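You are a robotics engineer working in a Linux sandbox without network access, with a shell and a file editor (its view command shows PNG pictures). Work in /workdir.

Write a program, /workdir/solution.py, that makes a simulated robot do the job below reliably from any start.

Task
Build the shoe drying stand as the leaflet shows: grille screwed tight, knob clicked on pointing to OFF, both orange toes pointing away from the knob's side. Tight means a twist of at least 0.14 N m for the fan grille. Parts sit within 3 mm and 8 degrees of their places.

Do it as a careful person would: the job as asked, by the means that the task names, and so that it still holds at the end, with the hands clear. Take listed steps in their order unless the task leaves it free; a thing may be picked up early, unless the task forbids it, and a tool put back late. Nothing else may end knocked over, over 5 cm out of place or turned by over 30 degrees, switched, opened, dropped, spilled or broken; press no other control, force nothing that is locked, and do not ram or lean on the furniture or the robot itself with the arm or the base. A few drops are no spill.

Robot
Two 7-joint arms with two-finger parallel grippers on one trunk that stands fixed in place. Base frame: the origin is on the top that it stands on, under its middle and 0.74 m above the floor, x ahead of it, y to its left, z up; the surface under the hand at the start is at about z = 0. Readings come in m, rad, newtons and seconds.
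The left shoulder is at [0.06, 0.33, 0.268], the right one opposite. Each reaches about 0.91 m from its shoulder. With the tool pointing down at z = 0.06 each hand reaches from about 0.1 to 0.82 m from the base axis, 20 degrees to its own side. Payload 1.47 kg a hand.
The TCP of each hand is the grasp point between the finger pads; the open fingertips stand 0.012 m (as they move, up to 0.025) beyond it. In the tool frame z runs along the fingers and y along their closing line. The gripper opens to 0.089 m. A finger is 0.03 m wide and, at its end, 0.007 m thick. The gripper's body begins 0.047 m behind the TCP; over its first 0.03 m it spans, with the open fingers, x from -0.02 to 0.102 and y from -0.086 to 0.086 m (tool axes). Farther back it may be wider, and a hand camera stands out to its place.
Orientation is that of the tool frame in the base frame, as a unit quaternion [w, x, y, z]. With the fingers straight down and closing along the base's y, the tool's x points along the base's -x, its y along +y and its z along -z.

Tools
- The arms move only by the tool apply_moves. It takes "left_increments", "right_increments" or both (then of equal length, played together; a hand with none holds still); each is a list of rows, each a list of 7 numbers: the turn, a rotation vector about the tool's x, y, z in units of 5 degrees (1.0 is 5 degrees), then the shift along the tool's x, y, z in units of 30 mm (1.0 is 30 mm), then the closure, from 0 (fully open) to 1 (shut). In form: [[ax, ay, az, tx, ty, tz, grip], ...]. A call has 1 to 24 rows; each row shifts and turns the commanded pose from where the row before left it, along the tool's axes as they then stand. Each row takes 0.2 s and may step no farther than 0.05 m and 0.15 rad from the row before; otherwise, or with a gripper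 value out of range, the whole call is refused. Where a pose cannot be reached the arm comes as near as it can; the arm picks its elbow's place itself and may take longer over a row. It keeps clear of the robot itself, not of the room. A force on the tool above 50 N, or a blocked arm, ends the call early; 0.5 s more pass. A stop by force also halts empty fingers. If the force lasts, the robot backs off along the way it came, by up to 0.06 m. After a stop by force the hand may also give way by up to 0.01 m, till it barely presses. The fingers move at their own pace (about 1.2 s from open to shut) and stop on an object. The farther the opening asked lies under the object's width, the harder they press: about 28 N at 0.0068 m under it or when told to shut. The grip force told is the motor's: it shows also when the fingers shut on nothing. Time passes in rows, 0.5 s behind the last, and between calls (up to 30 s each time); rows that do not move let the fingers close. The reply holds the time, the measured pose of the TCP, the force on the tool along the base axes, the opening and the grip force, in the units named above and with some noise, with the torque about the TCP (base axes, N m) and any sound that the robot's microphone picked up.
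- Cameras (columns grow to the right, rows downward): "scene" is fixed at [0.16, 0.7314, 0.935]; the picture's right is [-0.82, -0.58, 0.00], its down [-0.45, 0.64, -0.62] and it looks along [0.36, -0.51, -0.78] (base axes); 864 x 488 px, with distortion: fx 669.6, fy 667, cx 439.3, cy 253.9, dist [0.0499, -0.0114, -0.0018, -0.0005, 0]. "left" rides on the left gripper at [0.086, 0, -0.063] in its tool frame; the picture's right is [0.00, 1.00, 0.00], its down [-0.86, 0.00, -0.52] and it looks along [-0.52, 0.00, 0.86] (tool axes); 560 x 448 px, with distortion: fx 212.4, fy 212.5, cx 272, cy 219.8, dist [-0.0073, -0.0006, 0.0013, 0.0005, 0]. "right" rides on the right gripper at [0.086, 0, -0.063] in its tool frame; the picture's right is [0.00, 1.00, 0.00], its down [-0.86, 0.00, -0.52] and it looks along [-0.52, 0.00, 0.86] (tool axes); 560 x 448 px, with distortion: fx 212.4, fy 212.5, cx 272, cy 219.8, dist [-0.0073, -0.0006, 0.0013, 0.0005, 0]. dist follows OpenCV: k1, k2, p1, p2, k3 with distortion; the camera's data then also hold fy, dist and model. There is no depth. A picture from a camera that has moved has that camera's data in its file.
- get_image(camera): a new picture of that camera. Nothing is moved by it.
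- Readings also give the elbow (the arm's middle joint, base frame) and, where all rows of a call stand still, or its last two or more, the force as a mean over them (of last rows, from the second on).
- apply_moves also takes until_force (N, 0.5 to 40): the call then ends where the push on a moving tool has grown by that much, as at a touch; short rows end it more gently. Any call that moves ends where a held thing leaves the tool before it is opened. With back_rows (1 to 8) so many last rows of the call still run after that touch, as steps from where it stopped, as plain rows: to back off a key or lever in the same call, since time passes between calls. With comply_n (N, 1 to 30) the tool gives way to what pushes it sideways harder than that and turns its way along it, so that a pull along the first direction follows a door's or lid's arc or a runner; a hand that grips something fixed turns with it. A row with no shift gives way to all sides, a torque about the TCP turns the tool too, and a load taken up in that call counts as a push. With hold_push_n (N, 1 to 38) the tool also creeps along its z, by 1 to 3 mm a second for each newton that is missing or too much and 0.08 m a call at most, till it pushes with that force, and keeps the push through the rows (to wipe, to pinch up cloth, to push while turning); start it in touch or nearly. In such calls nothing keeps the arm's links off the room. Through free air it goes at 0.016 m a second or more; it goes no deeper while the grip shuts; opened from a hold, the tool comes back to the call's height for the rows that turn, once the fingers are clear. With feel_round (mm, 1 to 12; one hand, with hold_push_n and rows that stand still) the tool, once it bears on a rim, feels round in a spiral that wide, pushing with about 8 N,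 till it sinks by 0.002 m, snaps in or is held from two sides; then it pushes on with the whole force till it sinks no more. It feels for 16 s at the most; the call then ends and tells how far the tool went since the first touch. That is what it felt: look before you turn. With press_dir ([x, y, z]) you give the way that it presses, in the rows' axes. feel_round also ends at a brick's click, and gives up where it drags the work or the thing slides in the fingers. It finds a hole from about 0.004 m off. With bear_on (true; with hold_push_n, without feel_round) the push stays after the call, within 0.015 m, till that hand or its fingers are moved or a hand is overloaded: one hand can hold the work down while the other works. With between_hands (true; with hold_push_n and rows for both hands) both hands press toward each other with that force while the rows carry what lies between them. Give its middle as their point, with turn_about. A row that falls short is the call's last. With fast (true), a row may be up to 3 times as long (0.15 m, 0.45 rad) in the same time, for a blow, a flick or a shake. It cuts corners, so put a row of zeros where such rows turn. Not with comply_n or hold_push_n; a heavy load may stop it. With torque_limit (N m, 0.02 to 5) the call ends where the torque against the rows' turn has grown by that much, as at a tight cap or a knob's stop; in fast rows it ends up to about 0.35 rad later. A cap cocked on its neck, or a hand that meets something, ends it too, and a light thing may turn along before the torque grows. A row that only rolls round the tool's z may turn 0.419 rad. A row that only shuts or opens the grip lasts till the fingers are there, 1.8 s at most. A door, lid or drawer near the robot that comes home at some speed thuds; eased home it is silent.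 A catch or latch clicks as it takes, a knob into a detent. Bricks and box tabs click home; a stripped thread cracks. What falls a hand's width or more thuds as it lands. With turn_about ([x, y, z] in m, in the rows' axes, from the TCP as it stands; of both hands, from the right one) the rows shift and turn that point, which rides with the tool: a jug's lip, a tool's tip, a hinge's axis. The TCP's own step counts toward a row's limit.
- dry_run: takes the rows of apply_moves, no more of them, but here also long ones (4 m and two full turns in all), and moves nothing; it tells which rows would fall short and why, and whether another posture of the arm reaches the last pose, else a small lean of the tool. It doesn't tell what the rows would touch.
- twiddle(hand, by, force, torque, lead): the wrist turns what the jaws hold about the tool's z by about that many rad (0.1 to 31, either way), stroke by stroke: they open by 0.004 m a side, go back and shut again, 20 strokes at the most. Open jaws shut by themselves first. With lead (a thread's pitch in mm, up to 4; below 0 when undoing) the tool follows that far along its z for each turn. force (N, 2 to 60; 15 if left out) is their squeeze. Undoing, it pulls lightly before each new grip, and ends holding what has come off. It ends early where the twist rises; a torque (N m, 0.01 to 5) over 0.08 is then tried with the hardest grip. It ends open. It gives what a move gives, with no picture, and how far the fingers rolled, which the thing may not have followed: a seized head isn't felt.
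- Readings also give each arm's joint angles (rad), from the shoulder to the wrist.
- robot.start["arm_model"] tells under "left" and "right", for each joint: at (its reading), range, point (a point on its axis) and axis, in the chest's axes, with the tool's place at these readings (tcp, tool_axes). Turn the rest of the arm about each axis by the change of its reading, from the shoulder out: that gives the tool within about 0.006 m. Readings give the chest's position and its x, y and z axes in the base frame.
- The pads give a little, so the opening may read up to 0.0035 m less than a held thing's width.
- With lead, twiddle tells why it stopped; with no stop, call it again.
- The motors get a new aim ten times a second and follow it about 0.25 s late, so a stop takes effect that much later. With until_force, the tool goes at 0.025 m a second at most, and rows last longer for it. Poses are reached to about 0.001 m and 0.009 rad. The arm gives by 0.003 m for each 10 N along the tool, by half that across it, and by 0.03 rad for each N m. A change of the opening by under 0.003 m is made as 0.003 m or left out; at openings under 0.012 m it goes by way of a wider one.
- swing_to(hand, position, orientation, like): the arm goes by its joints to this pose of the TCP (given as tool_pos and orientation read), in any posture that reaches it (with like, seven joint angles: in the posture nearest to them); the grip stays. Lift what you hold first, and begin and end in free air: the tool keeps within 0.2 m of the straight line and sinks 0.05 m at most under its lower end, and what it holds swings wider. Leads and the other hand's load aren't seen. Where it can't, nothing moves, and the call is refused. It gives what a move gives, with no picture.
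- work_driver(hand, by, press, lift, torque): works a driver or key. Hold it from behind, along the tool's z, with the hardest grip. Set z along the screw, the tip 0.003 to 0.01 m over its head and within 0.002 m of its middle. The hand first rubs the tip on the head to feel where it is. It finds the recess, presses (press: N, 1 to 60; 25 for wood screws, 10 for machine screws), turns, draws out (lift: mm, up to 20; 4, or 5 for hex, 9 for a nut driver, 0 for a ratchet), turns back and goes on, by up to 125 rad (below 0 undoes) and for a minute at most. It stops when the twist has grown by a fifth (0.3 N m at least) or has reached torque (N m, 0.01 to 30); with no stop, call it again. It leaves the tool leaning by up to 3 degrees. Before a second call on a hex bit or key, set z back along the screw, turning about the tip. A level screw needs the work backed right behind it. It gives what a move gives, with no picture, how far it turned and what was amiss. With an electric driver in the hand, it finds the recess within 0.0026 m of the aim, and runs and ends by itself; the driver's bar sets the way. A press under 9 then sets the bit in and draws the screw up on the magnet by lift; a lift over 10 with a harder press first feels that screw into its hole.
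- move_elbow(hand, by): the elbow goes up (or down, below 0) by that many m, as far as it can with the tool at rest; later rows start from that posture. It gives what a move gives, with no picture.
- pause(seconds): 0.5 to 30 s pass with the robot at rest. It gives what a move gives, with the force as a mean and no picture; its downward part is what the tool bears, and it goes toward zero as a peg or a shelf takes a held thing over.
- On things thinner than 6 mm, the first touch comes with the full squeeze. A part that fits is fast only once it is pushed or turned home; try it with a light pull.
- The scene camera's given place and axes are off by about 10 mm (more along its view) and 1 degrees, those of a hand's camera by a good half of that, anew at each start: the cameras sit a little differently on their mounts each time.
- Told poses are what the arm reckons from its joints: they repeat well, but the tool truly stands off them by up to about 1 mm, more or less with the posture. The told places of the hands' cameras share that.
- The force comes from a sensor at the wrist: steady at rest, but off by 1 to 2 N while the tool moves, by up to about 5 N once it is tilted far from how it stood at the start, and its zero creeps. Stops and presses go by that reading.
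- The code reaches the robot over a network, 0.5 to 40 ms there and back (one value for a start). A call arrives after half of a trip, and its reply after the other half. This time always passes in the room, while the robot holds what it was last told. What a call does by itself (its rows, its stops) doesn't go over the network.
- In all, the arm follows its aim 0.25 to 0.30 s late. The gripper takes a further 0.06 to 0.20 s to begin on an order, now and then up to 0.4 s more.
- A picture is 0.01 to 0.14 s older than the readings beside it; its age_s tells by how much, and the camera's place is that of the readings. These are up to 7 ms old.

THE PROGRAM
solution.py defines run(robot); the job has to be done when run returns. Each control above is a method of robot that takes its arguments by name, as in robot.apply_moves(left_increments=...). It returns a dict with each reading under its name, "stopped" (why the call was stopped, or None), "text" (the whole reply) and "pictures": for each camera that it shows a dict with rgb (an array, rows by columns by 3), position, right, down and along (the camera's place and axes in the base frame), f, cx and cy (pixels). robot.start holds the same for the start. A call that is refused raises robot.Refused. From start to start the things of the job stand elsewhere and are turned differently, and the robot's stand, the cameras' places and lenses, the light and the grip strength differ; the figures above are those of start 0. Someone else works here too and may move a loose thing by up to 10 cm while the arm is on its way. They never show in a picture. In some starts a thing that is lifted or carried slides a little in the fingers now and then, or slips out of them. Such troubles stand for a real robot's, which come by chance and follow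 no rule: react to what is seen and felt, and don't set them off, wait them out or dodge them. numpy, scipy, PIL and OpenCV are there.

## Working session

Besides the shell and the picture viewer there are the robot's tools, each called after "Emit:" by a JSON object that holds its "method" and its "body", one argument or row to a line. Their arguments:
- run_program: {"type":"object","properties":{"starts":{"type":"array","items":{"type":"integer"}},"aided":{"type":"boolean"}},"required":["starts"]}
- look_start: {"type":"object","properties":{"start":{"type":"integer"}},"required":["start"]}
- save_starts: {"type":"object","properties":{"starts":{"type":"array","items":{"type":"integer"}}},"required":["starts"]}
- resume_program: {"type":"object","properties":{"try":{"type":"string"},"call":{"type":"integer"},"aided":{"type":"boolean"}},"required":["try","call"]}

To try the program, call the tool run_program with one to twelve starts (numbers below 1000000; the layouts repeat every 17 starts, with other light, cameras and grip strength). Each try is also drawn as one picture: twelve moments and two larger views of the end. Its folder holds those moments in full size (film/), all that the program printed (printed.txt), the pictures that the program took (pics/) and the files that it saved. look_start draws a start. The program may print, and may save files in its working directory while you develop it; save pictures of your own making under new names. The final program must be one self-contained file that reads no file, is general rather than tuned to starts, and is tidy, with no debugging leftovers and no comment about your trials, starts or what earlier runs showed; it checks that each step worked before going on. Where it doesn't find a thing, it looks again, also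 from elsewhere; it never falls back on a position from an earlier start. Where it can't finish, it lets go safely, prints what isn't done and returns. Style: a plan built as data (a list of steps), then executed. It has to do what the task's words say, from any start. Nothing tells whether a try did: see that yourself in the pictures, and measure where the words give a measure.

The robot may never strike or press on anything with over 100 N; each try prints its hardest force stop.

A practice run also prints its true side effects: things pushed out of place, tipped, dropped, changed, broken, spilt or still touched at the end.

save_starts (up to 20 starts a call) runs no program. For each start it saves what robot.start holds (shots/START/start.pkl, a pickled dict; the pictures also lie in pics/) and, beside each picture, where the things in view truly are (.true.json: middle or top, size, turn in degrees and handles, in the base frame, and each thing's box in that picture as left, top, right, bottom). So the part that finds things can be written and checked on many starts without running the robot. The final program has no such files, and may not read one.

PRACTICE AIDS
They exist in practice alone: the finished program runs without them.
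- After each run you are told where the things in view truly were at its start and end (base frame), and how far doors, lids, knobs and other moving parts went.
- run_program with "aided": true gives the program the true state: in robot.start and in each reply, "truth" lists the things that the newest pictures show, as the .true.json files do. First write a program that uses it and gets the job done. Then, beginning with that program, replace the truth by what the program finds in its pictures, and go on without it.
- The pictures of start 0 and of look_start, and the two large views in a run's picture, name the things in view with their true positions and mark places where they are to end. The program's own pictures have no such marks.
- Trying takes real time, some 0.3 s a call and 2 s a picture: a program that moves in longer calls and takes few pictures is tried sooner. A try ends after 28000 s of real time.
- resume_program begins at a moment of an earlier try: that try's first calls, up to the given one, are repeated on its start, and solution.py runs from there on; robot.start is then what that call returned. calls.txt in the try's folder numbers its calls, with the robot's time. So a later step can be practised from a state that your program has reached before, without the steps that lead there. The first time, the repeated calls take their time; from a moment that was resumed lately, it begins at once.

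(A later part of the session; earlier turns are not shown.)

Emit:
{"method": "run_program", "body": {
  "starts": [92,93,94,95,96,97]
}}

```text
start 92: the program ran to its end; ended at 1105 s after 634 calls; force stops 0; side effects: none; picture: runs/070_start92/film.png
truly, at the start (base frame, m): drying stand base middle [0.455, -0.272, 0.039], turned 118.0 degrees; long air duct middle [0.383, 0.067, 0.048], turned 146.0 degrees; long air duct middle [0.275, -0.424, 0.048], turned 133.0 degrees; long air duct middle [0.712, 0.194, 0.048], turned -57.0 degrees; long air duct middle [0.149, -0.22, 0.048], turned 171.0 degrees; short air duct middle [0.614, 0.122, 0.036], turned -82.0 degrees; shoe nozzle middle [0.587, -0.107, 0.029], turned -144.0 degrees; glove paddle middle [0.398, -0.005, 0.04], turned -117.0 degrees; short air duct middle [0.238, -0.305, 0.036], turned 139.0 degrees; shoe nozzle middle [0.198, -0.116, 0.029], turned -123.0 degrees; glove paddle middle [0.268, -0.064, 0.04], turned 28.0 degrees; fan wheel middle [0.633, 0.041, 0.017], turned 13.0 degrees; odor filter middle [0.5, 0.052, 0.023], turned 42.0 degrees; fan grille middle [0.292, 0.101, 0.011], turned 132.0 degrees; timer knob middle [0.168, -0.389, 0.009], turned 2.0 degrees
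truly, at the end (base frame, m): drying stand base middle [0.455, -0.272, 0.039], turned 118.0 degrees; long air duct middle [0.429, -0.138, 0.1], turned 118.0 degrees; long air duct middle [0.551, -0.368, 0.1], turned -152.0 degrees; long air duct middle [0.385, -0.239, 0.1], turned -152.0 degrees; long air duct middle [0.444, -0.348, 0.1], turned 118.0 degrees; short air duct middle [0.385, -0.239, 0.168], turned -153.0 degrees; shoe nozzle middle [0.372, -0.246, 0.216], turned 117.0 degrees; glove paddle middle [0.428, -0.138, 0.172], turned -62.0 degrees; short air duct middle [0.443, -0.348, 0.168], turned -62.0 degrees; shoe nozzle middle [0.43, -0.354, 0.216], turned 118.0 degrees; glove paddle middle [0.551, -0.368, 0.172], turned 117.0 degrees; fan wheel middle [0.484, -0.257, 0.069], turned -23.0 degrees; odor filter middle [0.521, -0.319, 0.075], turned 118.0 degrees; fan grille middle [0.483, -0.257, 0.082], turned 123.0 degrees; timer knob middle [0.462, -0.189, 0.061], turned 118.0 degrees
Trouble at 'put the long ducts on the base': the left arm stopped in row 5 (left hand): the held thing left the tool
Trouble at 'put the short ducts on the rear long ducts': the right arm stopped in row 4 (right hand): the held thing left the tool
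Trouble at 'put the nozzles on the short ducts, toes away from the knob's side': the nozzle is not where it was
The stand is built.

start 93: the program ran to its end; ended at 955 s after 582 calls; force stops 0; side effects: none; picture: runs/070_start93/film.png
truly, at the start (base frame, m): drying stand base middle [0.647, 0.006, 0.039], turned -91.0 degrees; long air duct middle [0.422, 0.136, 0.048], turned -129.0 degrees; long air duct middle [0.719, -0.23, 0.048], turned -179.0 degrees; long air duct middle [0.828, -0.001, 0.048], turned 100.0 degrees; long air duct middle [0.659, -0.283, 0.048], turned 93.0 degrees; short air duct middle [0.703, 0.365, 0.036], turned -42.0 degrees; shoe nozzle middle [0.571, 0.237, 0.029], turned -37.0 degrees; glove paddle middle [0.762, 0.211, 0.04], turned 86.0 degrees; short air duct middle [0.524, -0.296, 0.036], turned 175.0 degrees; shoe nozzle middle [0.776, -0.366, 0.029], turned -132.0 degrees; glove paddle middle [0.497, -0.055, 0.04], turned -75.0 degrees; fan wheel middle [0.352, 0.121, 0.017], turned -24.0 degrees; odor filter middle [0.446, -0.139, 0.023], turned -131.0 degrees; fan grille middle [0.474, 0.05, 0.011], turned 61.0 degrees; timer knob middle [0.613, -0.223, 0.009], turned 142.0 degrees
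truly, at the end (base frame, m): drying stand base middle [0.587, 0.005, 0.039], turned -89.0 degrees; long air duct middle [0.545, 0.134, 0.1], turned -89.0 degrees; long air duct middle [0.632, 0.067, 0.1], turned -180.0 degrees; long air duct middle [0.548, -0.126, 0.1], turned 90.0 degrees; long air duct middle [0.633, -0.057, 0.1], turned 91.0 degrees; short air duct middle [0.632, 0.068, 0.168], turned 0.0 degrees; shoe nozzle middle [0.646, 0.068, 0.216], turned -90.0 degrees; glove paddle middle [0.548, -0.125, 0.172], turned -90.0 degrees; short air duct middle [0.633, -0.057, 0.168], turned -179.0 degrees; shoe nozzle middle [0.647, -0.058, 0.216], turned -89.0 degrees; glove paddle middle [0.545, 0.134, 0.172], turned -89.0 degrees; fan wheel middle [0.555, 0.004, 0.069], turned -177.0 degrees; odor filter middle [0.55, 0.076, 0.076], turned -89.0 degrees; fan grille middle [0.555, 0.004, 0.082], turned 65.0 degrees; timer knob middle [0.543, -0.066, 0.061], turned -91.0 degrees
The stand is built.

start 94: the program ran to its end; ended at 793 s after 480 calls; force stops 0; side effects: none; picture: runs/070_start94/film.png
truly, at the start (base frame, m): drying stand base middle [0.541, -0.04, 0.039], turned -88.0 degrees; long air duct middle [0.386, -0.067, 0.048], turned 64.0 degrees; long air duct middle [0.681, -0.157, 0.048], turned 25.0 degrees; long air duct middle [0.524, 0.359, 0.048], turned -80.0 degrees; long air duct middle [0.516, -0.452, 0.048], turned 28.0 degrees; short air duct middle [0.348, 0.142, 0.036], turned -9.0 degrees; shoe nozzle middle [0.649, 0.181, 0.029], turned -84.0 degrees; glove paddle middle [0.544, 0.199, 0.04], turned -125.0 degrees; short air duct middle [0.465, -0.3, 0.036], turned 12.0 degrees; shoe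 nozzle middle [0.694, -0.316, 0.029], turned -69.0 degrees; glove paddle middle [0.433, -0.437, 0.04], turned -31.0 degrees; fan wheel middle [0.4, 0.067, 0.017], turned 13.0 degrees; odor filter middle [0.429, -0.221, 0.023], turned 6.0 degrees; fan grille middle [0.709, -0.024, 0.011], turned 65.0 degrees; timer knob middle [0.346, -0.147, 0.009], turned -126.0 degrees
truly, at the end (base frame, m): drying stand base middle [0.541, -0.04, 0.039], turned -88.0 degrees; long air duct middle [0.505, -0.171, 0.1], turned 2.0 degrees; long air duct middle [0.584, 0.024, 0.1], turned 2.0 degrees; long air duct middle [0.496, 0.088, 0.1], turned -88.0 degrees; long air duct middle [0.589, -0.101, 0.1], turned 2.0 degrees; short air duct middle [0.584, 0.024, 0.168], turned 92.0 degrees; shoe nozzle middle [0.598, 0.025, 0.216], turned -88.0 degrees; glove paddle middle [0.506, -0.171, 0.172], turned 92.0 degrees; short air duct middle [0.588, -0.101, 0.168], turned 2.0 degrees; shoe nozzle middle [0.602, -0.101, 0.216], turned -88.0 degrees; glove paddle middle [0.495, 0.088, 0.172], turned 92.0 degrees; fan wheel middle [0.508, -0.041, 0.069], turned -16.0 degrees; odor filter middle [0.502, 0.031, 0.075], turned -88.0 degrees; fan grille middle [0.509, -0.041, 0.082], turned 25.0 degrees; timer knob middle [0.498, -0.112, 0.061], turned -87.0 degrees
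The stand is built.

start 95: the program ran to its end; ended at 972 s after 562 calls; force stops 0; side effects: none; picture: runs/070_start95/film.png
truly, at the start (base frame, m): drying stand base middle [0.636, 0.043, 0.039], turned -94.0 degrees; long air duct middle [0.552, 0.365, 0.048], turned 17.0 degrees; long air duct middle [0.661, -0.391, 0.048], turned -151.0 degrees; long air duct middle [0.511, 0.451, 0.048], turned 17.0 degrees; long air duct middle [0.481, -0.048, 0.048], turned -156.0 degrees; short air duct middle [0.436, 0.312, 0.036], turned -69.0 degrees; shoe nozzle middle [0.707, 0.392, 0.029], turned 123.0 degrees; glove paddle middle [0.574, 0.25, 0.04], turned -158.0 degrees; short air duct middle [0.546, -0.195, 0.036], turned 100.0 degrees; shoe nozzle middle [0.465, -0.307, 0.029], turned 127.0 degrees; glove paddle middle [0.413, -0.174, 0.04], turned 30.0 degrees; fan wheel middle [0.388, 0.122, 0.017], turned -151.0 degrees; odor filter middle [0.78, -0.082, 0.023], turned 110.0 degrees; fan grille middle [0.399, -0.021, 0.011], turned 142.0 degrees; timer knob middle [0.695, -0.266, 0.009], turned 35.0 degrees
truly, at the end (base frame, m): drying stand base middle [0.586, 0.035, 0.039], turned -93.0 degrees; long air duct middle [0.635, 0.095, 0.1], turned -2.0 degrees; long air duct middle [0.629, -0.029, 0.1], turned 177.0 degrees; long air duct middle [0.552, 0.167, 0.1], turned -3.0 degrees; long air duct middle [0.54, -0.093, 0.1], turned 177.0 degrees; short air duct middle [0.634, 0.095, 0.168], turned -92.0 degrees; shoe nozzle middle [0.648, 0.094, 0.216], turned -92.0 degrees; glove paddle middle [0.539, -0.093, 0.172], turned -93.0 degrees; short air duct middle [0.629, -0.03, 0.168], turned 177.0 degrees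; shoe nozzle middle [0.643, -0.03, 0.216], turned -93.0 degrees; glove paddle middle [0.552, 0.166, 0.172], turned 87.0 degrees; fan wheel middle [0.554, 0.036, 0.069], turned -129.0 degrees; odor filter middle [0.553, 0.108, 0.076], turned -93.0 degrees; fan grille middle [0.554, 0.037, 0.082], turned -175.0 degrees; timer knob middle [0.538, -0.033, 0.061], turned -95.0 degrees
The stand is built.

start 96: the program ran to its end; ended at 1486 s after 775 calls; force stops 0; side effects: none; picture: runs/070_start96/film.png
truly, at the start (base frame, m): drying stand base middle [0.752, -0.074, 0.039], turned -2.0 degrees; long air duct middle [0.533, 0.141, 0.048], turned -39.0 degrees; long air duct middle [0.788, -0.252, 0.048], turned 156.0 degrees; long air duct middle [0.458, 0.142, 0.048], turned -54.0 degrees; long air duct middle [0.315, -0.299, 0.048], turned -63.0 degrees; short air duct middle [0.344, 0.168, 0.036], turned 113.0 degrees; shoe nozzle middle [0.583, 0.067, 0.029], turned 65.0 degrees; glove paddle middle [0.499, 0.314, 0.04], turned 83.0 degrees; short air duct middle [0.718, -0.232, 0.036], turned 26.0 degrees; shoe nozzle middle [0.348, -0.028, 0.029], turned 35.0 degrees; glove paddle middle [0.624, -0.352, 0.04], turned 35.0 degrees; fan wheel middle [0.59, 0.258, 0.017], turned -67.0 degrees; odor filter middle [0.313, -0.157, 0.023], turned -173.0 degrees; fan grille middle [0.45, -0.047, 0.011], turned -23.0 degrees; timer knob middle [0.618, -0.233, 0.009], turned 124.0 degrees; leaflet middle [0.795, 0.339, 0.133], turned -90.0 degrees
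truly, at the end (base frame, m): drying stand base middle [0.57, -0.109, 0.039], turned -8.0 degrees; long air duct middle [0.515, -0.054, 0.1], turned -8.0 degrees; long air duct middle [0.435, -0.129, 0.1], turned 172.0 degrees; long air duct middle [0.638, -0.073, 0.1], turned -99.0 degrees; long air duct middle [0.692, -0.168, 0.1], turned -98.0 degrees; short air duct middle [0.515, -0.054, 0.168], turned 171.0 degrees; glove paddle middle [0.692, -0.168, 0.172], turned -8.0 degrees; short air duct middle [0.637, -0.073, 0.168], turned -9.0 degrees; glove paddle middle [0.434, -0.13, 0.172], turned -8.0 degrees; fan wheel middle [0.565, -0.14, 0.069], turned -75.0 degrees; odor filter middle [0.493, -0.133, 0.075], turned 171.0 degrees; fan grille middle [0.565, -0.14, 0.082], turned -76.0 degrees; timer knob middle [0.632, -0.164, 0.061], turned -8.0 degrees
Trouble at 'lay out the parts that are hard to get at': the left arm stopped in row 5 (left hand): the held thing left the tool
Trouble at 'put the nozzles on the short ducts, toes away from the knob's side': the left arm stopped in row 6 (left hand): the held thing left the tool
Trouble at 'put the paddles on the front long ducts': the left arm stopped in row 16 (left hand): the held thing left the tool
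The stand is built.

start 97: the program ran to its end; ended at 1302 s after 735 calls; force stops 0; side effects: none; picture: runs/070_start97/film.png
truly, at the start (base frame, m): drying stand base middle [0.722, -0.148, 0.039], turned 179.0 degrees; long air duct middle [0.541, 0.109, 0.048], turned 99.0 degrees; long air duct middle [0.361, -0.062, 0.048], turned 72.0 degrees; long air duct middle [0.638, 0.206, 0.048], turned 24.0 degrees; long air duct middle [0.78, -0.309, 0.048], turned -94.0 degrees; short air duct middle [0.283, 0.082, 0.036], turned -40.0 degrees; shoe nozzle middle [0.753, 0.378, 0.029], turned -162.0 degrees; glove paddle middle [0.633, 0.3, 0.04], turned 95.0 degrees; short air duct middle [0.489, -0.188, 0.036], turned -55.0 degrees; shoe nozzle middle [0.459, -0.338, 0.029], turned -122.0 degrees; glove paddle middle [0.271, -0.184, 0.04], turned -96.0 degrees; fan wheel middle [0.479, 0.101, 0.017], turned 81.0 degrees; odor filter middle [0.396, -0.207, 0.023], turned 78.0 degrees; fan grille middle [0.549, 0.01, 0.011], turned 102.0 degrees; timer knob middle [0.46, -0.069, 0.009], turned 110.0 degrees
truly, at the end (base frame, m): drying stand base middle [0.568, -0.192, 0.039], turned -176.0 degrees; long air duct middle [0.633, -0.234, 0.1], turned 94.0 degrees; long air duct middle [0.509, -0.242, 0.1], turned 4.0 degrees; long air duct middle [0.695, -0.144, 0.1], turned -86.0 degrees; long air duct middle [0.435, -0.161, 0.1], turned -86.0 degrees; short air duct middle [0.509, -0.242, 0.168], turned -86.0 degrees; shoe nozzle middle [0.51, -0.257, 0.216], turned -176.0 degrees; glove paddle middle [0.694, -0.144, 0.172], turned -176.0 degrees; short air duct middle [0.632, -0.234, 0.168], turned -86.0 degrees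; shoe nozzle middle [0.633, -0.248, 0.216], turned -176.0 degrees; glove paddle middle [0.435, -0.162, 0.172], turned -176.0 degrees; fan wheel middle [0.566, -0.161, 0.069], turned -56.0 degrees; odor filter middle [0.637, -0.151, 0.075], turned -176.0 degrees; fan grille middle [0.566, -0.16, 0.082], turned 68.0 degrees; timer knob middle [0.495, -0.152, 0.061], turned -174.0 degrees
Trouble at 'put the nozzles on the short ducts, toes away from the knob's side': the right arm stopped in row 3 (right hand): the held thing left the tool
Trouble at 'put the paddles on the front long ducts': the right arm stopped in row 4 (right hand): the held thing left the tool
The stand is built.
```

```bash
cd /workdir && python dev/measure.py <<'E'
92:455 -272 39 118,429 -138 100 118,551 -368 100 -152,385 -239 100 -152,444 -348 100 118,385 -239 168 -153,372 -246 216 117,428 -138 172 -62,443 -348 168 -62,430 -354 216 118,551 -368 172 117,484 -257 69 0,521 -319 75 118,483 -257 82 0,462 -189 61 118
93:587 5 39 -89,545 134 100 -89,632 67 100 -180,548 -126 100 90,633 -57 100 91,632 68 168 0,646 68 216 -90,548 -125 172 -90,633 -57 168 -179,647 -58 216 -89,545 134 172 -89,555 4 69 0,550 76 76 -89,555 4 82 0,543 -66 61 -91
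94:541 -40 39 -88,505 -171 100 2,584 24 100 2,496 88 100 -88,589 -101 100 2,584 24 168 92,598 25 216 -88,506 -171 172 92,588 -101 168 2,602 -101 216 -88,495 88 172 92,508 -41 69 0,502 31 75 -88,509 -41 82 0,498 -112 61 -87
95:586 35 39 -93,635 95 100 -2,629 -29 100 177,552 167 100 -3,540 -93 100 177,634 95 168 -92,648 94 216 -92,539 -93 172 -93,629 -30 168 177,643 -30 216 -93,552 166 172 87,554 36 69 0,553 108 76 -93,554 37 82 0,538 -33 61 -95
97:568 -192 39 -176,633 -234 100 94,509 -242 100 4,695 -144 100 -86,435 -161 100 -86,509 -242 168 -86,510 -257 216 -176,694 -144 172 -176,632 -234 168 -86,633 -248 216 -176,435 -162 172 -176,566 -161 69 0,637 -151 75 -176,566 -160 82 0,495 -152 61 -174
E
grep get_image runs/070_start96/calls.txt | tail -4; printf 'def run(robot):\n    robot.get_image(camera="scene")\n' > solution.py
```

```text
92 seats 14 worst 1.3 mm 1 deg
93 seats 14 worst 1.4 mm 2 deg
94 seats 14 worst 1.3 mm 1 deg
95 seats 14 worst 1.2 mm 2 deg
97 seats 14 worst 1.1 mm 2 deg
762 1460.4 s get_image
765 1464.5 s get_image
767 1467.9 s get_image
769 1471.4 s get_image
```

Emit:
{"method": "resume_program", "body": {
  "try": "070_start96",
  "call": 769
}}

```text
start 96: the program ran to its end; ended at 1471 s after 1 calls; force stops 0; side effects: none; picture: runs/071_start96/film.png
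truly, at the start (base frame, m): drying stand base middle [0.752, -0.074, 0.039], turned -2.0 degrees; long air duct middle [0.533, 0.141, 0.048], turned -39.0 degrees; long air duct middle [0.788, -0.252, 0.048], turned 156.0 degrees; long air duct middle [0.458, 0.142, 0.048], turned -54.0 degrees; long air duct middle [0.315, -0.299, 0.048], turned -63.0 degrees; short air duct middle [0.344, 0.168, 0.036], turned 113.0 degrees; shoe nozzle middle [0.583, 0.067, 0.029], turned 65.0 degrees; glove paddle middle [0.499, 0.314, 0.04], turned 83.0 degrees; short air duct middle [0.718, -0.232, 0.036], turned 26.0 degrees; shoe nozzle middle [0.348, -0.028, 0.029], turned 35.0 degrees; glove paddle middle [0.624, -0.352, 0.04], turned 35.0 degrees; fan wheel middle [0.59, 0.258, 0.017], turned -67.0 degrees; odor filter middle [0.313, -0.157, 0.023], turned -173.0 degrees; fan grille middle [0.45, -0.047, 0.011], turned -23.0 degrees; timer knob middle [0.618, -0.233, 0.009], turned 124.0 degrees; leaflet middle [0.795, 0.339, 0.133], turned -90.0 degrees
truly, at the end (base frame, m): drying stand base middle [0.57, -0.109, 0.039], turned -8.0 degrees; long air duct middle [0.515, -0.054, 0.1], turned -8.0 degrees; long air duct middle [0.435, -0.129, 0.1], turned 172.0 degrees; long air duct middle [0.638, -0.073, 0.1], turned -99.0 degrees; long air duct middle [0.692, -0.168, 0.1], turned -98.0 degrees; short air duct middle [0.515, -0.054, 0.168], turned 171.0 degrees; shoe nozzle middle [0.516, -0.039, 0.216], turned -9.0 degrees; glove paddle middle [0.692, -0.168, 0.172], turned -8.0 degrees; short air duct middle [0.637, -0.073, 0.168], turned -9.0 degrees; shoe nozzle middle [0.639, -0.059, 0.216], turned -9.0 degrees; glove paddle middle [0.434, -0.13, 0.172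], turned -8.0 degrees; fan wheel middle [0.565, -0.14, 0.069], turned -75.0 degrees; odor filter middle [0.493, -0.133, 0.075], turned 171.0 degrees; fan grille middle [0.565, -0.14, 0.082], turned -76.0 degrees; timer knob middle [0.632, -0.164, 0.061], turned -8.0 degrees
```

```bash
cd /workdir && cp dev/final_070.py solution.py && md5sum solution.py
```

```text
15368b100a92c8254a50ae2b4ac1ea0e  solution.py
```

View /workdir/runs/070_start96/film.png

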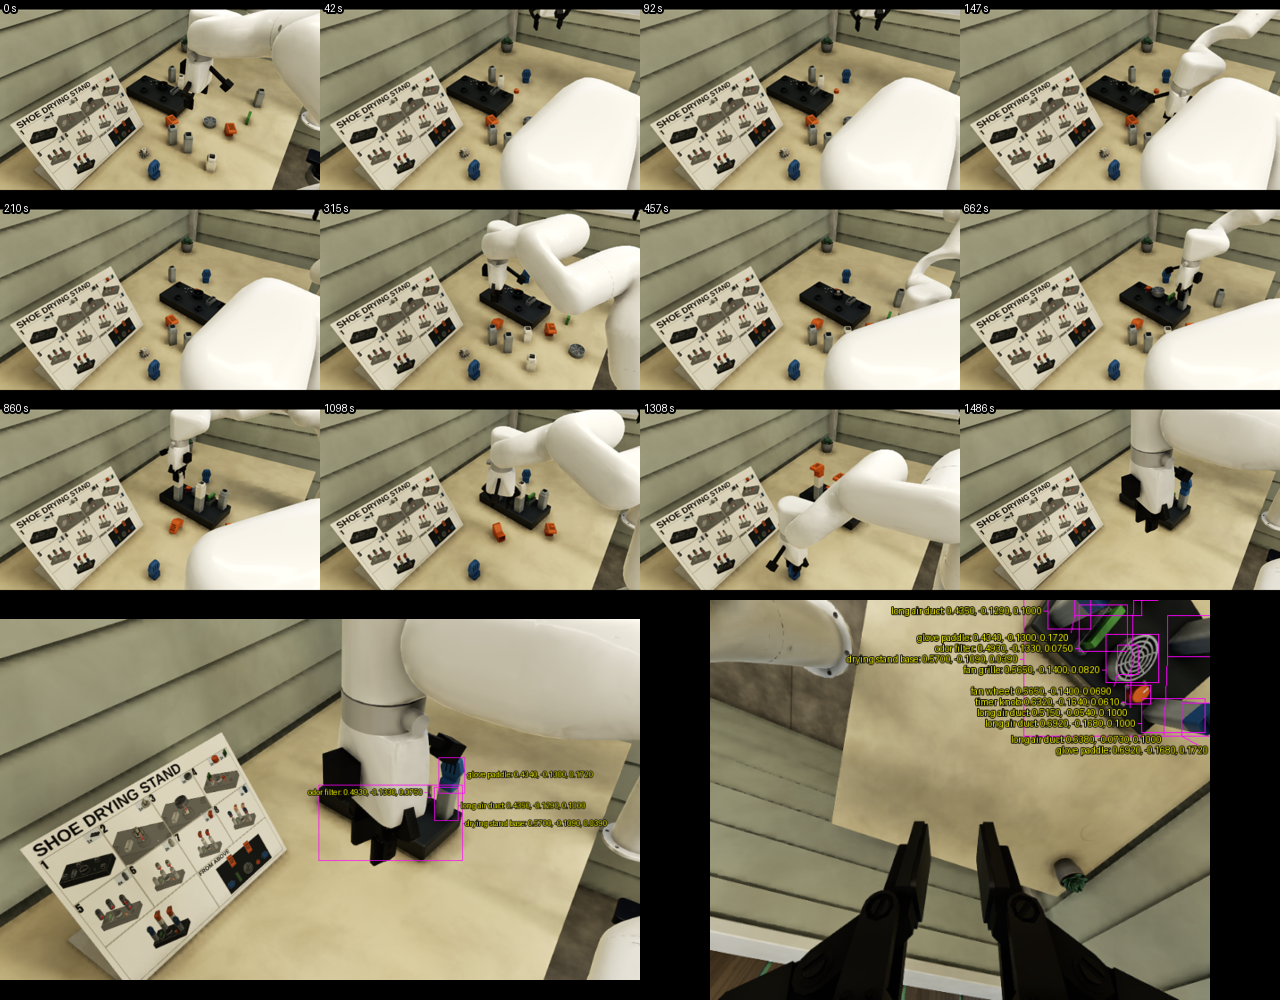

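```bash
cd /workdir && python dev/measure.py <<'E'
96:570 -109 39 -8,515 -54 100 -8,435 -129 100 172,638 -73 100 -99,692 -168 100 -98,515 -54 168 171,516 -39 216 -9,692 -168 172 -8,637 -73 168 -9,639 -59 216 -9,434 -130 172 -8,565 -140 69 0,493 -133 75 171,565 -140 82 0,632 -164 61 -8
E
cmp solution.py dev/final_070.py && echo same
```

```text
96 seats 14 worst 1.6 mm 0 deg
same
```

Emit:
{"method": "run_program", "body": {
  "starts": [98,99,100,101,102,107]
}}

```text
start 98: the program ran to its end; ended at 1135 s after 661 calls; force stops 0; side effects: none; picture: runs/072_start98/film.png
truly, at the start (base frame, m): drying stand base middle [0.683, -0.03, 0.039], turned -92.0 degrees; long air duct middle [0.853, 0.047, 0.048], turned -122.0 degrees; long air duct middle [0.847, -0.116, 0.048], turned -86.0 degrees; long air duct middle [0.584, 0.355, 0.048], turned 66.0 degrees; long air duct middle [0.844, -0.195, 0.048], turned 136.0 degrees; short air duct middle [0.523, 0.075, 0.036], turned 23.0 degrees; shoe nozzle middle [0.735, 0.375, 0.029], turned -170.0 degrees; glove paddle middle [0.717, 0.229, 0.04], turned -79.0 degrees; short air duct middle [0.918, -0.173, 0.036], turned -106.0 degrees; shoe nozzle middle [0.703, -0.36, 0.029], turned 170.0 degrees; glove paddle middle [0.623, -0.488, 0.04], turned -117.0 degrees; fan wheel middle [0.637, 0.275, 0.017], turned -61.0 degrees; odor filter middle [0.702, -0.262, 0.023], turned 106.0 degrees; fan grille middle [0.542, -0.008, 0.011], turned 160.0 degrees; timer knob middle [0.571, -0.253, 0.009], turned -57.0 degrees
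truly, at the end (base frame, m): drying stand base middle [0.581, 0.0, 0.039], turned -96.0 degrees; long air duct middle [0.528, -0.125, 0.1], turned 174.0 degrees; long air duct middle [0.621, -0.066, 0.1], turned -96.0 degrees; long air duct middle [0.633, 0.058, 0.1], turned 84.0 degrees; long air duct middle [0.554, 0.133, 0.1], turned 175.0 degrees; short air duct middle [0.621, -0.066, 0.168], turned -6.0 degrees; shoe nozzle middle [0.647, 0.056, 0.216], turned -96.0 degrees; glove paddle middle [0.554, 0.133, 0.172], turned -95.0 degrees; short air duct middle [0.633, 0.058, 0.168], turned 84.0 degrees; shoe nozzle middle [0.635, -0.068, 0.216], turned -96.0 degrees; glove paddle middle [0.528, -0.125, 0.172], turned -96.0 degrees; fan wheel middle [0.549, 0.004, 0.069], turned -137.0 degrees; odor filter middle [0.552, 0.075, 0.076], turned 84.0 degrees; fan grille middle [0.549, 0.003, 0.082], turned 21.0 degrees; timer knob middle [0.529, -0.065, 0.061], turned -95.0 degrees
Trouble at 'put the fan wheel on its pin': the base is not where it was
The stand is built.

start 99: the program ran to its end; ended at 1100 s after 652 calls; force stops 0; side effects: none; picture: runs/072_start99/film.png
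truly, at the start (base frame, m): drying stand base middle [0.693, -0.014, 0.039], turned -89.0 degrees; long air duct middle [0.664, 0.238, 0.048], turned 53.0 degrees; long air duct middle [0.57, -0.436, 0.048], turned 42.0 degrees; long air duct middle [0.716, 0.327, 0.048], turned 65.0 degrees; long air duct middle [0.695, -0.226, 0.048], turned 139.0 degrees; short air duct middle [0.558, 0.354, 0.036], turned -49.0 degrees; shoe nozzle middle [0.552, -0.154, 0.029], turned -165.0 degrees; glove paddle middle [0.518, 0.18, 0.04], turned 152.0 degrees; short air duct middle [0.496, -0.348, 0.036], turned 59.0 degrees; shoe nozzle middle [0.835, -0.051, 0.029], turned -29.0 degrees; glove paddle middle [0.479, -0.222, 0.04], turned 69.0 degrees; fan wheel middle [0.543, 0.285, 0.017], turned 87.0 degrees; odor filter middle [0.578, 0.19, 0.023], turned -17.0 degrees; fan grille middle [0.476, 0.073, 0.011], turned -20.0 degrees; timer knob middle [0.568, 0.041, 0.009], turned 121.0 degrees
truly, at the end (base frame, m): drying stand base middle [0.578, -0.026, 0.039], turned -93.0 degrees; long air duct middle [0.544, 0.106, 0.1], turned 87.0 degrees; long air duct middle [0.531, -0.154, 0.1], turned 87.0 degrees; long air duct middle [0.626, 0.034, 0.1], turned -3.0 degrees; long air duct middle [0.62, -0.09, 0.1], turned 87.0 degrees; short air duct middle [0.626, 0.034, 0.168], turned -93.0 degrees; shoe nozzle middle [0.64, 0.034, 0.216], turned -93.0 degrees; glove paddle middle [0.53, -0.154, 0.172], turned 87.0 degrees; short air duct middle [0.62, -0.09, 0.168], turned 87.0 degrees; shoe nozzle middle [0.634, -0.091, 0.216], turned -93.0 degrees; glove paddle middle [0.544, 0.106, 0.172], turned 87.0 degrees; fan wheel middle [0.546, -0.024, 0.069], turned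 127.0 degrees; odor filter middle [0.545, 0.048, 0.076], turned -93.0 degrees; fan grille middle [0.546, -0.024, 0.082], turned -62.0 degrees; timer knob middle [0.529, -0.093, 0.061], turned -91.0 degrees
The stand is built.

start 100: the program ran to its end; ended at 858 s after 521 calls; force stops 0; side effects: none; picture: runs/072_start100/film.png
truly, at the start (base frame, m): drying stand base middle [0.631, -0.01, 0.039], turned -9.0 degrees; long air duct middle [0.555, 0.38, 0.048], turned -7.0 degrees; long air duct middle [0.295, -0.01, 0.048], turned -55.0 degrees; long air duct middle [0.44, 0.375, 0.048], turned -81.0 degrees; long air duct middle [0.569, -0.162, 0.048], turned 133.0 degrees; short air duct middle [0.414, 0.095, 0.036], turned -172.0 degrees; shoe nozzle middle [0.379, 0.289, 0.029], turned -147.0 degrees; glove paddle middle [0.231, 0.062, 0.04], turned -85.0 degrees; short air duct middle [0.777, -0.161, 0.036], turned 143.0 degrees; shoe nozzle middle [0.341, -0.34, 0.029], turned 85.0 degrees; glove paddle middle [0.337, -0.105, 0.04], turned -173.0 degrees; fan wheel middle [0.396, 0.191, 0.017], turned 1.0 degrees; odor filter middle [0.682, -0.184, 0.023], turned 55.0 degrees; fan grille middle [0.523, 0.191, 0.011], turned -68.0 degrees; timer knob middle [0.418, -0.037, 0.009], turned 130.0 degrees
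truly, at the end (base frame, m): drying stand base middle [0.55, -0.009, 0.039], turned -19.0 degrees; long air duct middle [0.414, -0.004, 0.1], turned -19.0 degrees; long air duct middle [0.506, 0.054, 0.1], turned -19.0 degrees; long air duct middle [0.623, 0.013, 0.1], turned -109.0 degrees; long air duct middle [0.659, -0.09, 0.1], turned 71.0 degrees; short air duct middle [0.506, 0.054, 0.168], turned -109.0 degrees; shoe nozzle middle [0.51, 0.068, 0.216], turned -19.0 degrees; glove paddle middle [0.413, -0.004, 0.172], turned -19.0 degrees; short air duct middle [0.622, 0.013, 0.168], turned 161.0 degrees; shoe nozzle middle [0.627, 0.026, 0.216], turned -19.0 degrees; glove paddle middle [0.659, -0.09, 0.172], turned 161.0 degrees; fan wheel middle [0.539, -0.039, 0.069], turned -3.0 degrees; odor filter middle [0.471, -0.019, 0.075], turned 161.0 degrees; fan grille middle [0.539, -0.04, 0.082], turned -82.0 degrees; timer knob middle [0.601, -0.075, 0.061], turned -17.0 degrees
The stand is built.

start 101: the program ran to its end; ended at 1320 s after 739 calls; force stops 0; side effects: none; picture: runs/072_start101/film.png
truly, at the start (base frame, m): drying stand base middle [0.695, 0.06, 0.039], turned -90.0 degrees; long air duct middle [0.549, 0.146, 0.048], turned -49.0 degrees; long air duct middle [0.555, -0.22, 0.048], turned 64.0 degrees; long air duct middle [0.67, 0.303, 0.048], turned 46.0 degrees; long air duct middle [0.893, -0.075, 0.048], turned -24.0 degrees; short air duct middle [0.602, 0.441, 0.036], turned 3.0 degrees; shoe nozzle middle [0.672, 0.451, 0.029], turned 29.0 degrees; glove paddle middle [0.769, 0.348, 0.04], turned 0.0 degrees; short air duct middle [0.746, -0.229, 0.036], turned 42.0 degrees; shoe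 nozzle middle [0.614, -0.331, 0.029], turned 135.0 degrees; glove paddle middle [0.872, -0.185, 0.04], turned 104.0 degrees; fan wheel middle [0.406, 0.14, 0.017], turned -95.0 degrees; odor filter middle [0.789, 0.273, 0.023], turned -122.0 degrees; fan grille middle [0.556, -0.142, 0.011], turned 70.0 degrees; timer knob middle [0.572, 0.046, 0.009], turned 58.0 degrees
truly, at the end (base frame, m): drying stand base middle [0.579, 0.098, 0.039], turned -90.0 degrees; long air duct middle [0.539, 0.227, 0.1], turned 0.0 degrees; long air duct middle [0.54, -0.033, 0.1], turned 90.0 degrees; long air duct middle [0.625, 0.16, 0.1], turned 0.0 degrees; long air duct middle [0.625, 0.035, 0.1], turned 0.0 degrees; short air duct middle [0.625, 0.16, 0.168], turned 0.0 degrees; shoe nozzle middle [0.64, 0.035, 0.216], turned -90.0 degrees; glove paddle middle [0.539, 0.228, 0.172], turned -90.0 degrees; short air duct middle [0.626, 0.035, 0.168], turned 0.0 degrees; shoe nozzle middle [0.639, 0.16, 0.216], turned -90.0 degrees; glove paddle middle [0.539, -0.033, 0.172], turned 90.0 degrees; fan wheel middle [0.547, 0.098, 0.069], turned -64.0 degrees; odor filter middle [0.543, 0.169, 0.076], turned -90.0 degrees; fan grille middle [0.547, 0.097, 0.082], turned 75.0 degrees; timer knob middle [0.535, 0.027, 0.061], turned -88.0 degrees
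Trouble at 'put the paddles on the front long ducts': the right arm stopped in row 4 (right hand): the held thing left the tool
The stand is built.

start 102: the program ran to its end; ended at 970 s after 549 calls; force stops 0; side effects: none; picture: runs/072_start102/film.png
truly, at the start (base frame, m): drying stand base middle [0.504, 0.044, 0.039], turned -97.0 degrees; long air duct middle [0.301, 0.311, 0.048], turned 38.0 degrees; long air duct middle [0.218, -0.067, 0.048], turned 143.0 degrees; long air duct middle [0.503, 0.373, 0.048], turned -61.0 degrees; long air duct middle [0.246, -0.208, 0.048], turned 141.0 degrees; short air duct middle [0.447, 0.265, 0.036], turned 178.0 degrees; shoe nozzle middle [0.363, 0.02, 0.029], turned 158.0 degrees; glove paddle middle [0.584, 0.39, 0.04], turned -71.0 degrees; short air duct middle [0.448, -0.169, 0.036], turned -86.0 degrees; shoe nozzle middle [0.466, -0.321, 0.029], turned 21.0 degrees; glove paddle middle [0.334, -0.183, 0.04], turned -9.0 degrees; fan wheel middle [0.412, 0.41, 0.017], turned 48.0 degrees; odor filter middle [0.347, -0.09, 0.023], turned 68.0 degrees; fan grille middle [0.166, 0.112, 0.011], turned 49.0 degrees; timer knob middle [0.312, 0.119, 0.009], turned 160.0 degrees
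truly, at the end (base frame, m): drying stand base middle [0.504, 0.044, 0.039], turned -97.0 degrees; long air duct middle [0.557, 0.101, 0.1], turned -7.0 degrees; long air duct middle [0.448, -0.08, 0.1], turned 83.0 degrees; long air duct middle [0.479, 0.178, 0.1], turned -97.0 degrees; long air duct middle [0.541, -0.023, 0.1], turned 83.0 degrees; short air duct middle [0.541, -0.023, 0.168], turned 83.0 degrees; shoe nozzle middle [0.57, 0.1, 0.216], turned -97.0 degrees; glove paddle middle [0.479, 0.178, 0.172], turned -97.0 degrees; short air duct middle [0.556, 0.101, 0.168], turned -7.0 degrees; shoe nozzle middle [0.555, -0.025, 0.216], turned -97.0 degrees; glove paddle middle [0.448, -0.08, 0.172], turned 83.0 degrees; fan wheel middle [0.472, 0.048, 0.069], turned 4.0 degrees; odor filter middle [0.476, 0.12, 0.076], turned 83.0 degrees; fan grille middle [0.472, 0.048, 0.082], turned 66.0 degrees; timer knob middle [0.451, -0.02, 0.061], turned -95.0 degrees
The stand is built.

start 107: the program ran to its end; ended at 880 s after 528 calls; force stops 0; side effects: none; picture: runs/072_start107/film.png
truly, at the start (base frame, m): drying stand base middle [0.587, 0.062, 0.039], turned -89.0 degrees; long air duct middle [0.727, 0.343, 0.048], turned 166.0 degrees; long air duct middle [0.726, -0.099, 0.048], turned -117.0 degrees; long air duct middle [0.733, 0.075, 0.048], turned -47.0 degrees; long air duct middle [0.451, -0.126, 0.048], turned -4.0 degrees; short air duct middle [0.408, 0.435, 0.036], turned 138.0 degrees; shoe nozzle middle [0.439, -0.028, 0.029], turned 53.0 degrees; glove paddle middle [0.536, 0.289, 0.04], turned -155.0 degrees; short air duct middle [0.766, -0.376, 0.036], turned 62.0 degrees; shoe nozzle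 middle [0.757, -0.209, 0.029], turned -60.0 degrees; glove paddle middle [0.505, -0.273, 0.04], turned -45.0 degrees; fan wheel middle [0.402, 0.253, 0.017], turned 22.0 degrees; odor filter middle [0.303, -0.022, 0.023], turned -45.0 degrees; fan grille middle [0.43, -0.192, 0.011], turned 88.0 degrees; timer knob middle [0.416, 0.141, 0.009], turned -173.0 degrees
truly, at the end (base frame, m): drying stand base middle [0.575, 0.035, 0.039], turned -87.0 degrees; long air duct middle [0.618, 0.1, 0.1], turned 93.0 degrees; long air duct middle [0.625, -0.024, 0.1], turned -176.0 degrees; long air duct middle [0.528, 0.163, 0.1], turned 4.0 degrees; long air duct middle [0.543, -0.097, 0.1], turned 3.0 degrees; short air duct middle [0.617, 0.101, 0.168], turned 93.0 degrees; shoe nozzle middle [0.631, 0.102, 0.216], turned -87.0 degrees; glove paddle middle [0.527, 0.163, 0.172], turned 94.0 degrees; short air duct middle [0.625, -0.024, 0.168], turned 94.0 degrees; shoe nozzle middle [0.639, -0.024, 0.216], turned -86.0 degrees; glove paddle middle [0.542, -0.097, 0.172], turned 93.0 degrees; fan wheel middle [0.543, 0.034, 0.069], turned 26.0 degrees; odor filter middle [0.536, 0.106, 0.076], turned -87.0 degrees; fan grille middle [0.543, 0.034, 0.082], turned 141.0 degrees; timer knob middle [0.534, -0.037, 0.061], turned -86.0 degrees
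The stand is built.
```

```bash
cd /workdir && cmp solution.py dev/final_070.py && md5sum solution.py && wc -l solution.py && cat dev/measure.py | head -80 && ls | head -50
```

```text
15368b100a92c8254a50ae2b4ac1ea0e  solution.py
2369 solution.py
import sys,numpy as np
R,F=[(-62,46),(62,46)],[(-130,-40),(130,-40)]
K=dict(L=(R+F,100,90),S=(R,168,90),N=([(x,y+14.2) for x,y in R],216,360),P=(F,172,180),W=([(0,-32)],69,0),F=([(-72,-36)],75,180),G=([(0,-32)],82,0),K=([(70,-45)],61,360))
def refine(v):
    import itertools
    def err(b):
        a=np.radians(b[3]);M=np.array([[np.cos(a),np.sin(a)],[-np.sin(a),np.cos(a)]])
        return sum(np.linalg.norm(M@(p[:2]-b[:2])-np.array(K[k][0]),axis=1).min()**2 for k,p in zip('LLLLSNPSNPWFGK',v[1:]) if k in 'LWGK' and p[2])
    g=np.linspace(-.5,.5,11);return min((v[0]+[x,y,0,t] for x,y,t in itertools.product(g,g,g)),key=err)
for line in sys.stdin:
    n,rest=line.split(':');v=np.array([[float(x) for x in r.split()] for r in rest.split(',')]);b=refine(v);a=np.radians(b[3]);M=np.array([[np.cos(a),np.sin(a)],[-np.sin(a),np.cos(a)]]);E=[];used=set()
    for k,p in zip('LLLLSNPSNPWFGK',v[1:],strict=True):
        if not p[2]: continue
        seats,z,per=K[k];d=np.linalg.norm(M@(p[:2]-b[:2])-np.array(seats),axis=1);used.add((k,d.argmin()))
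        E.append((np.hypot(d.min(),p[2]-z),abs((p[3]-b[3]+per/2)%per-per/2) if per else 0))
    print(n,'seats',len(used),'worst %.1f mm %.0f deg'%tuple(np.max(E,0)))
dev
pics
runs
shots
solution.py
src
start0
```

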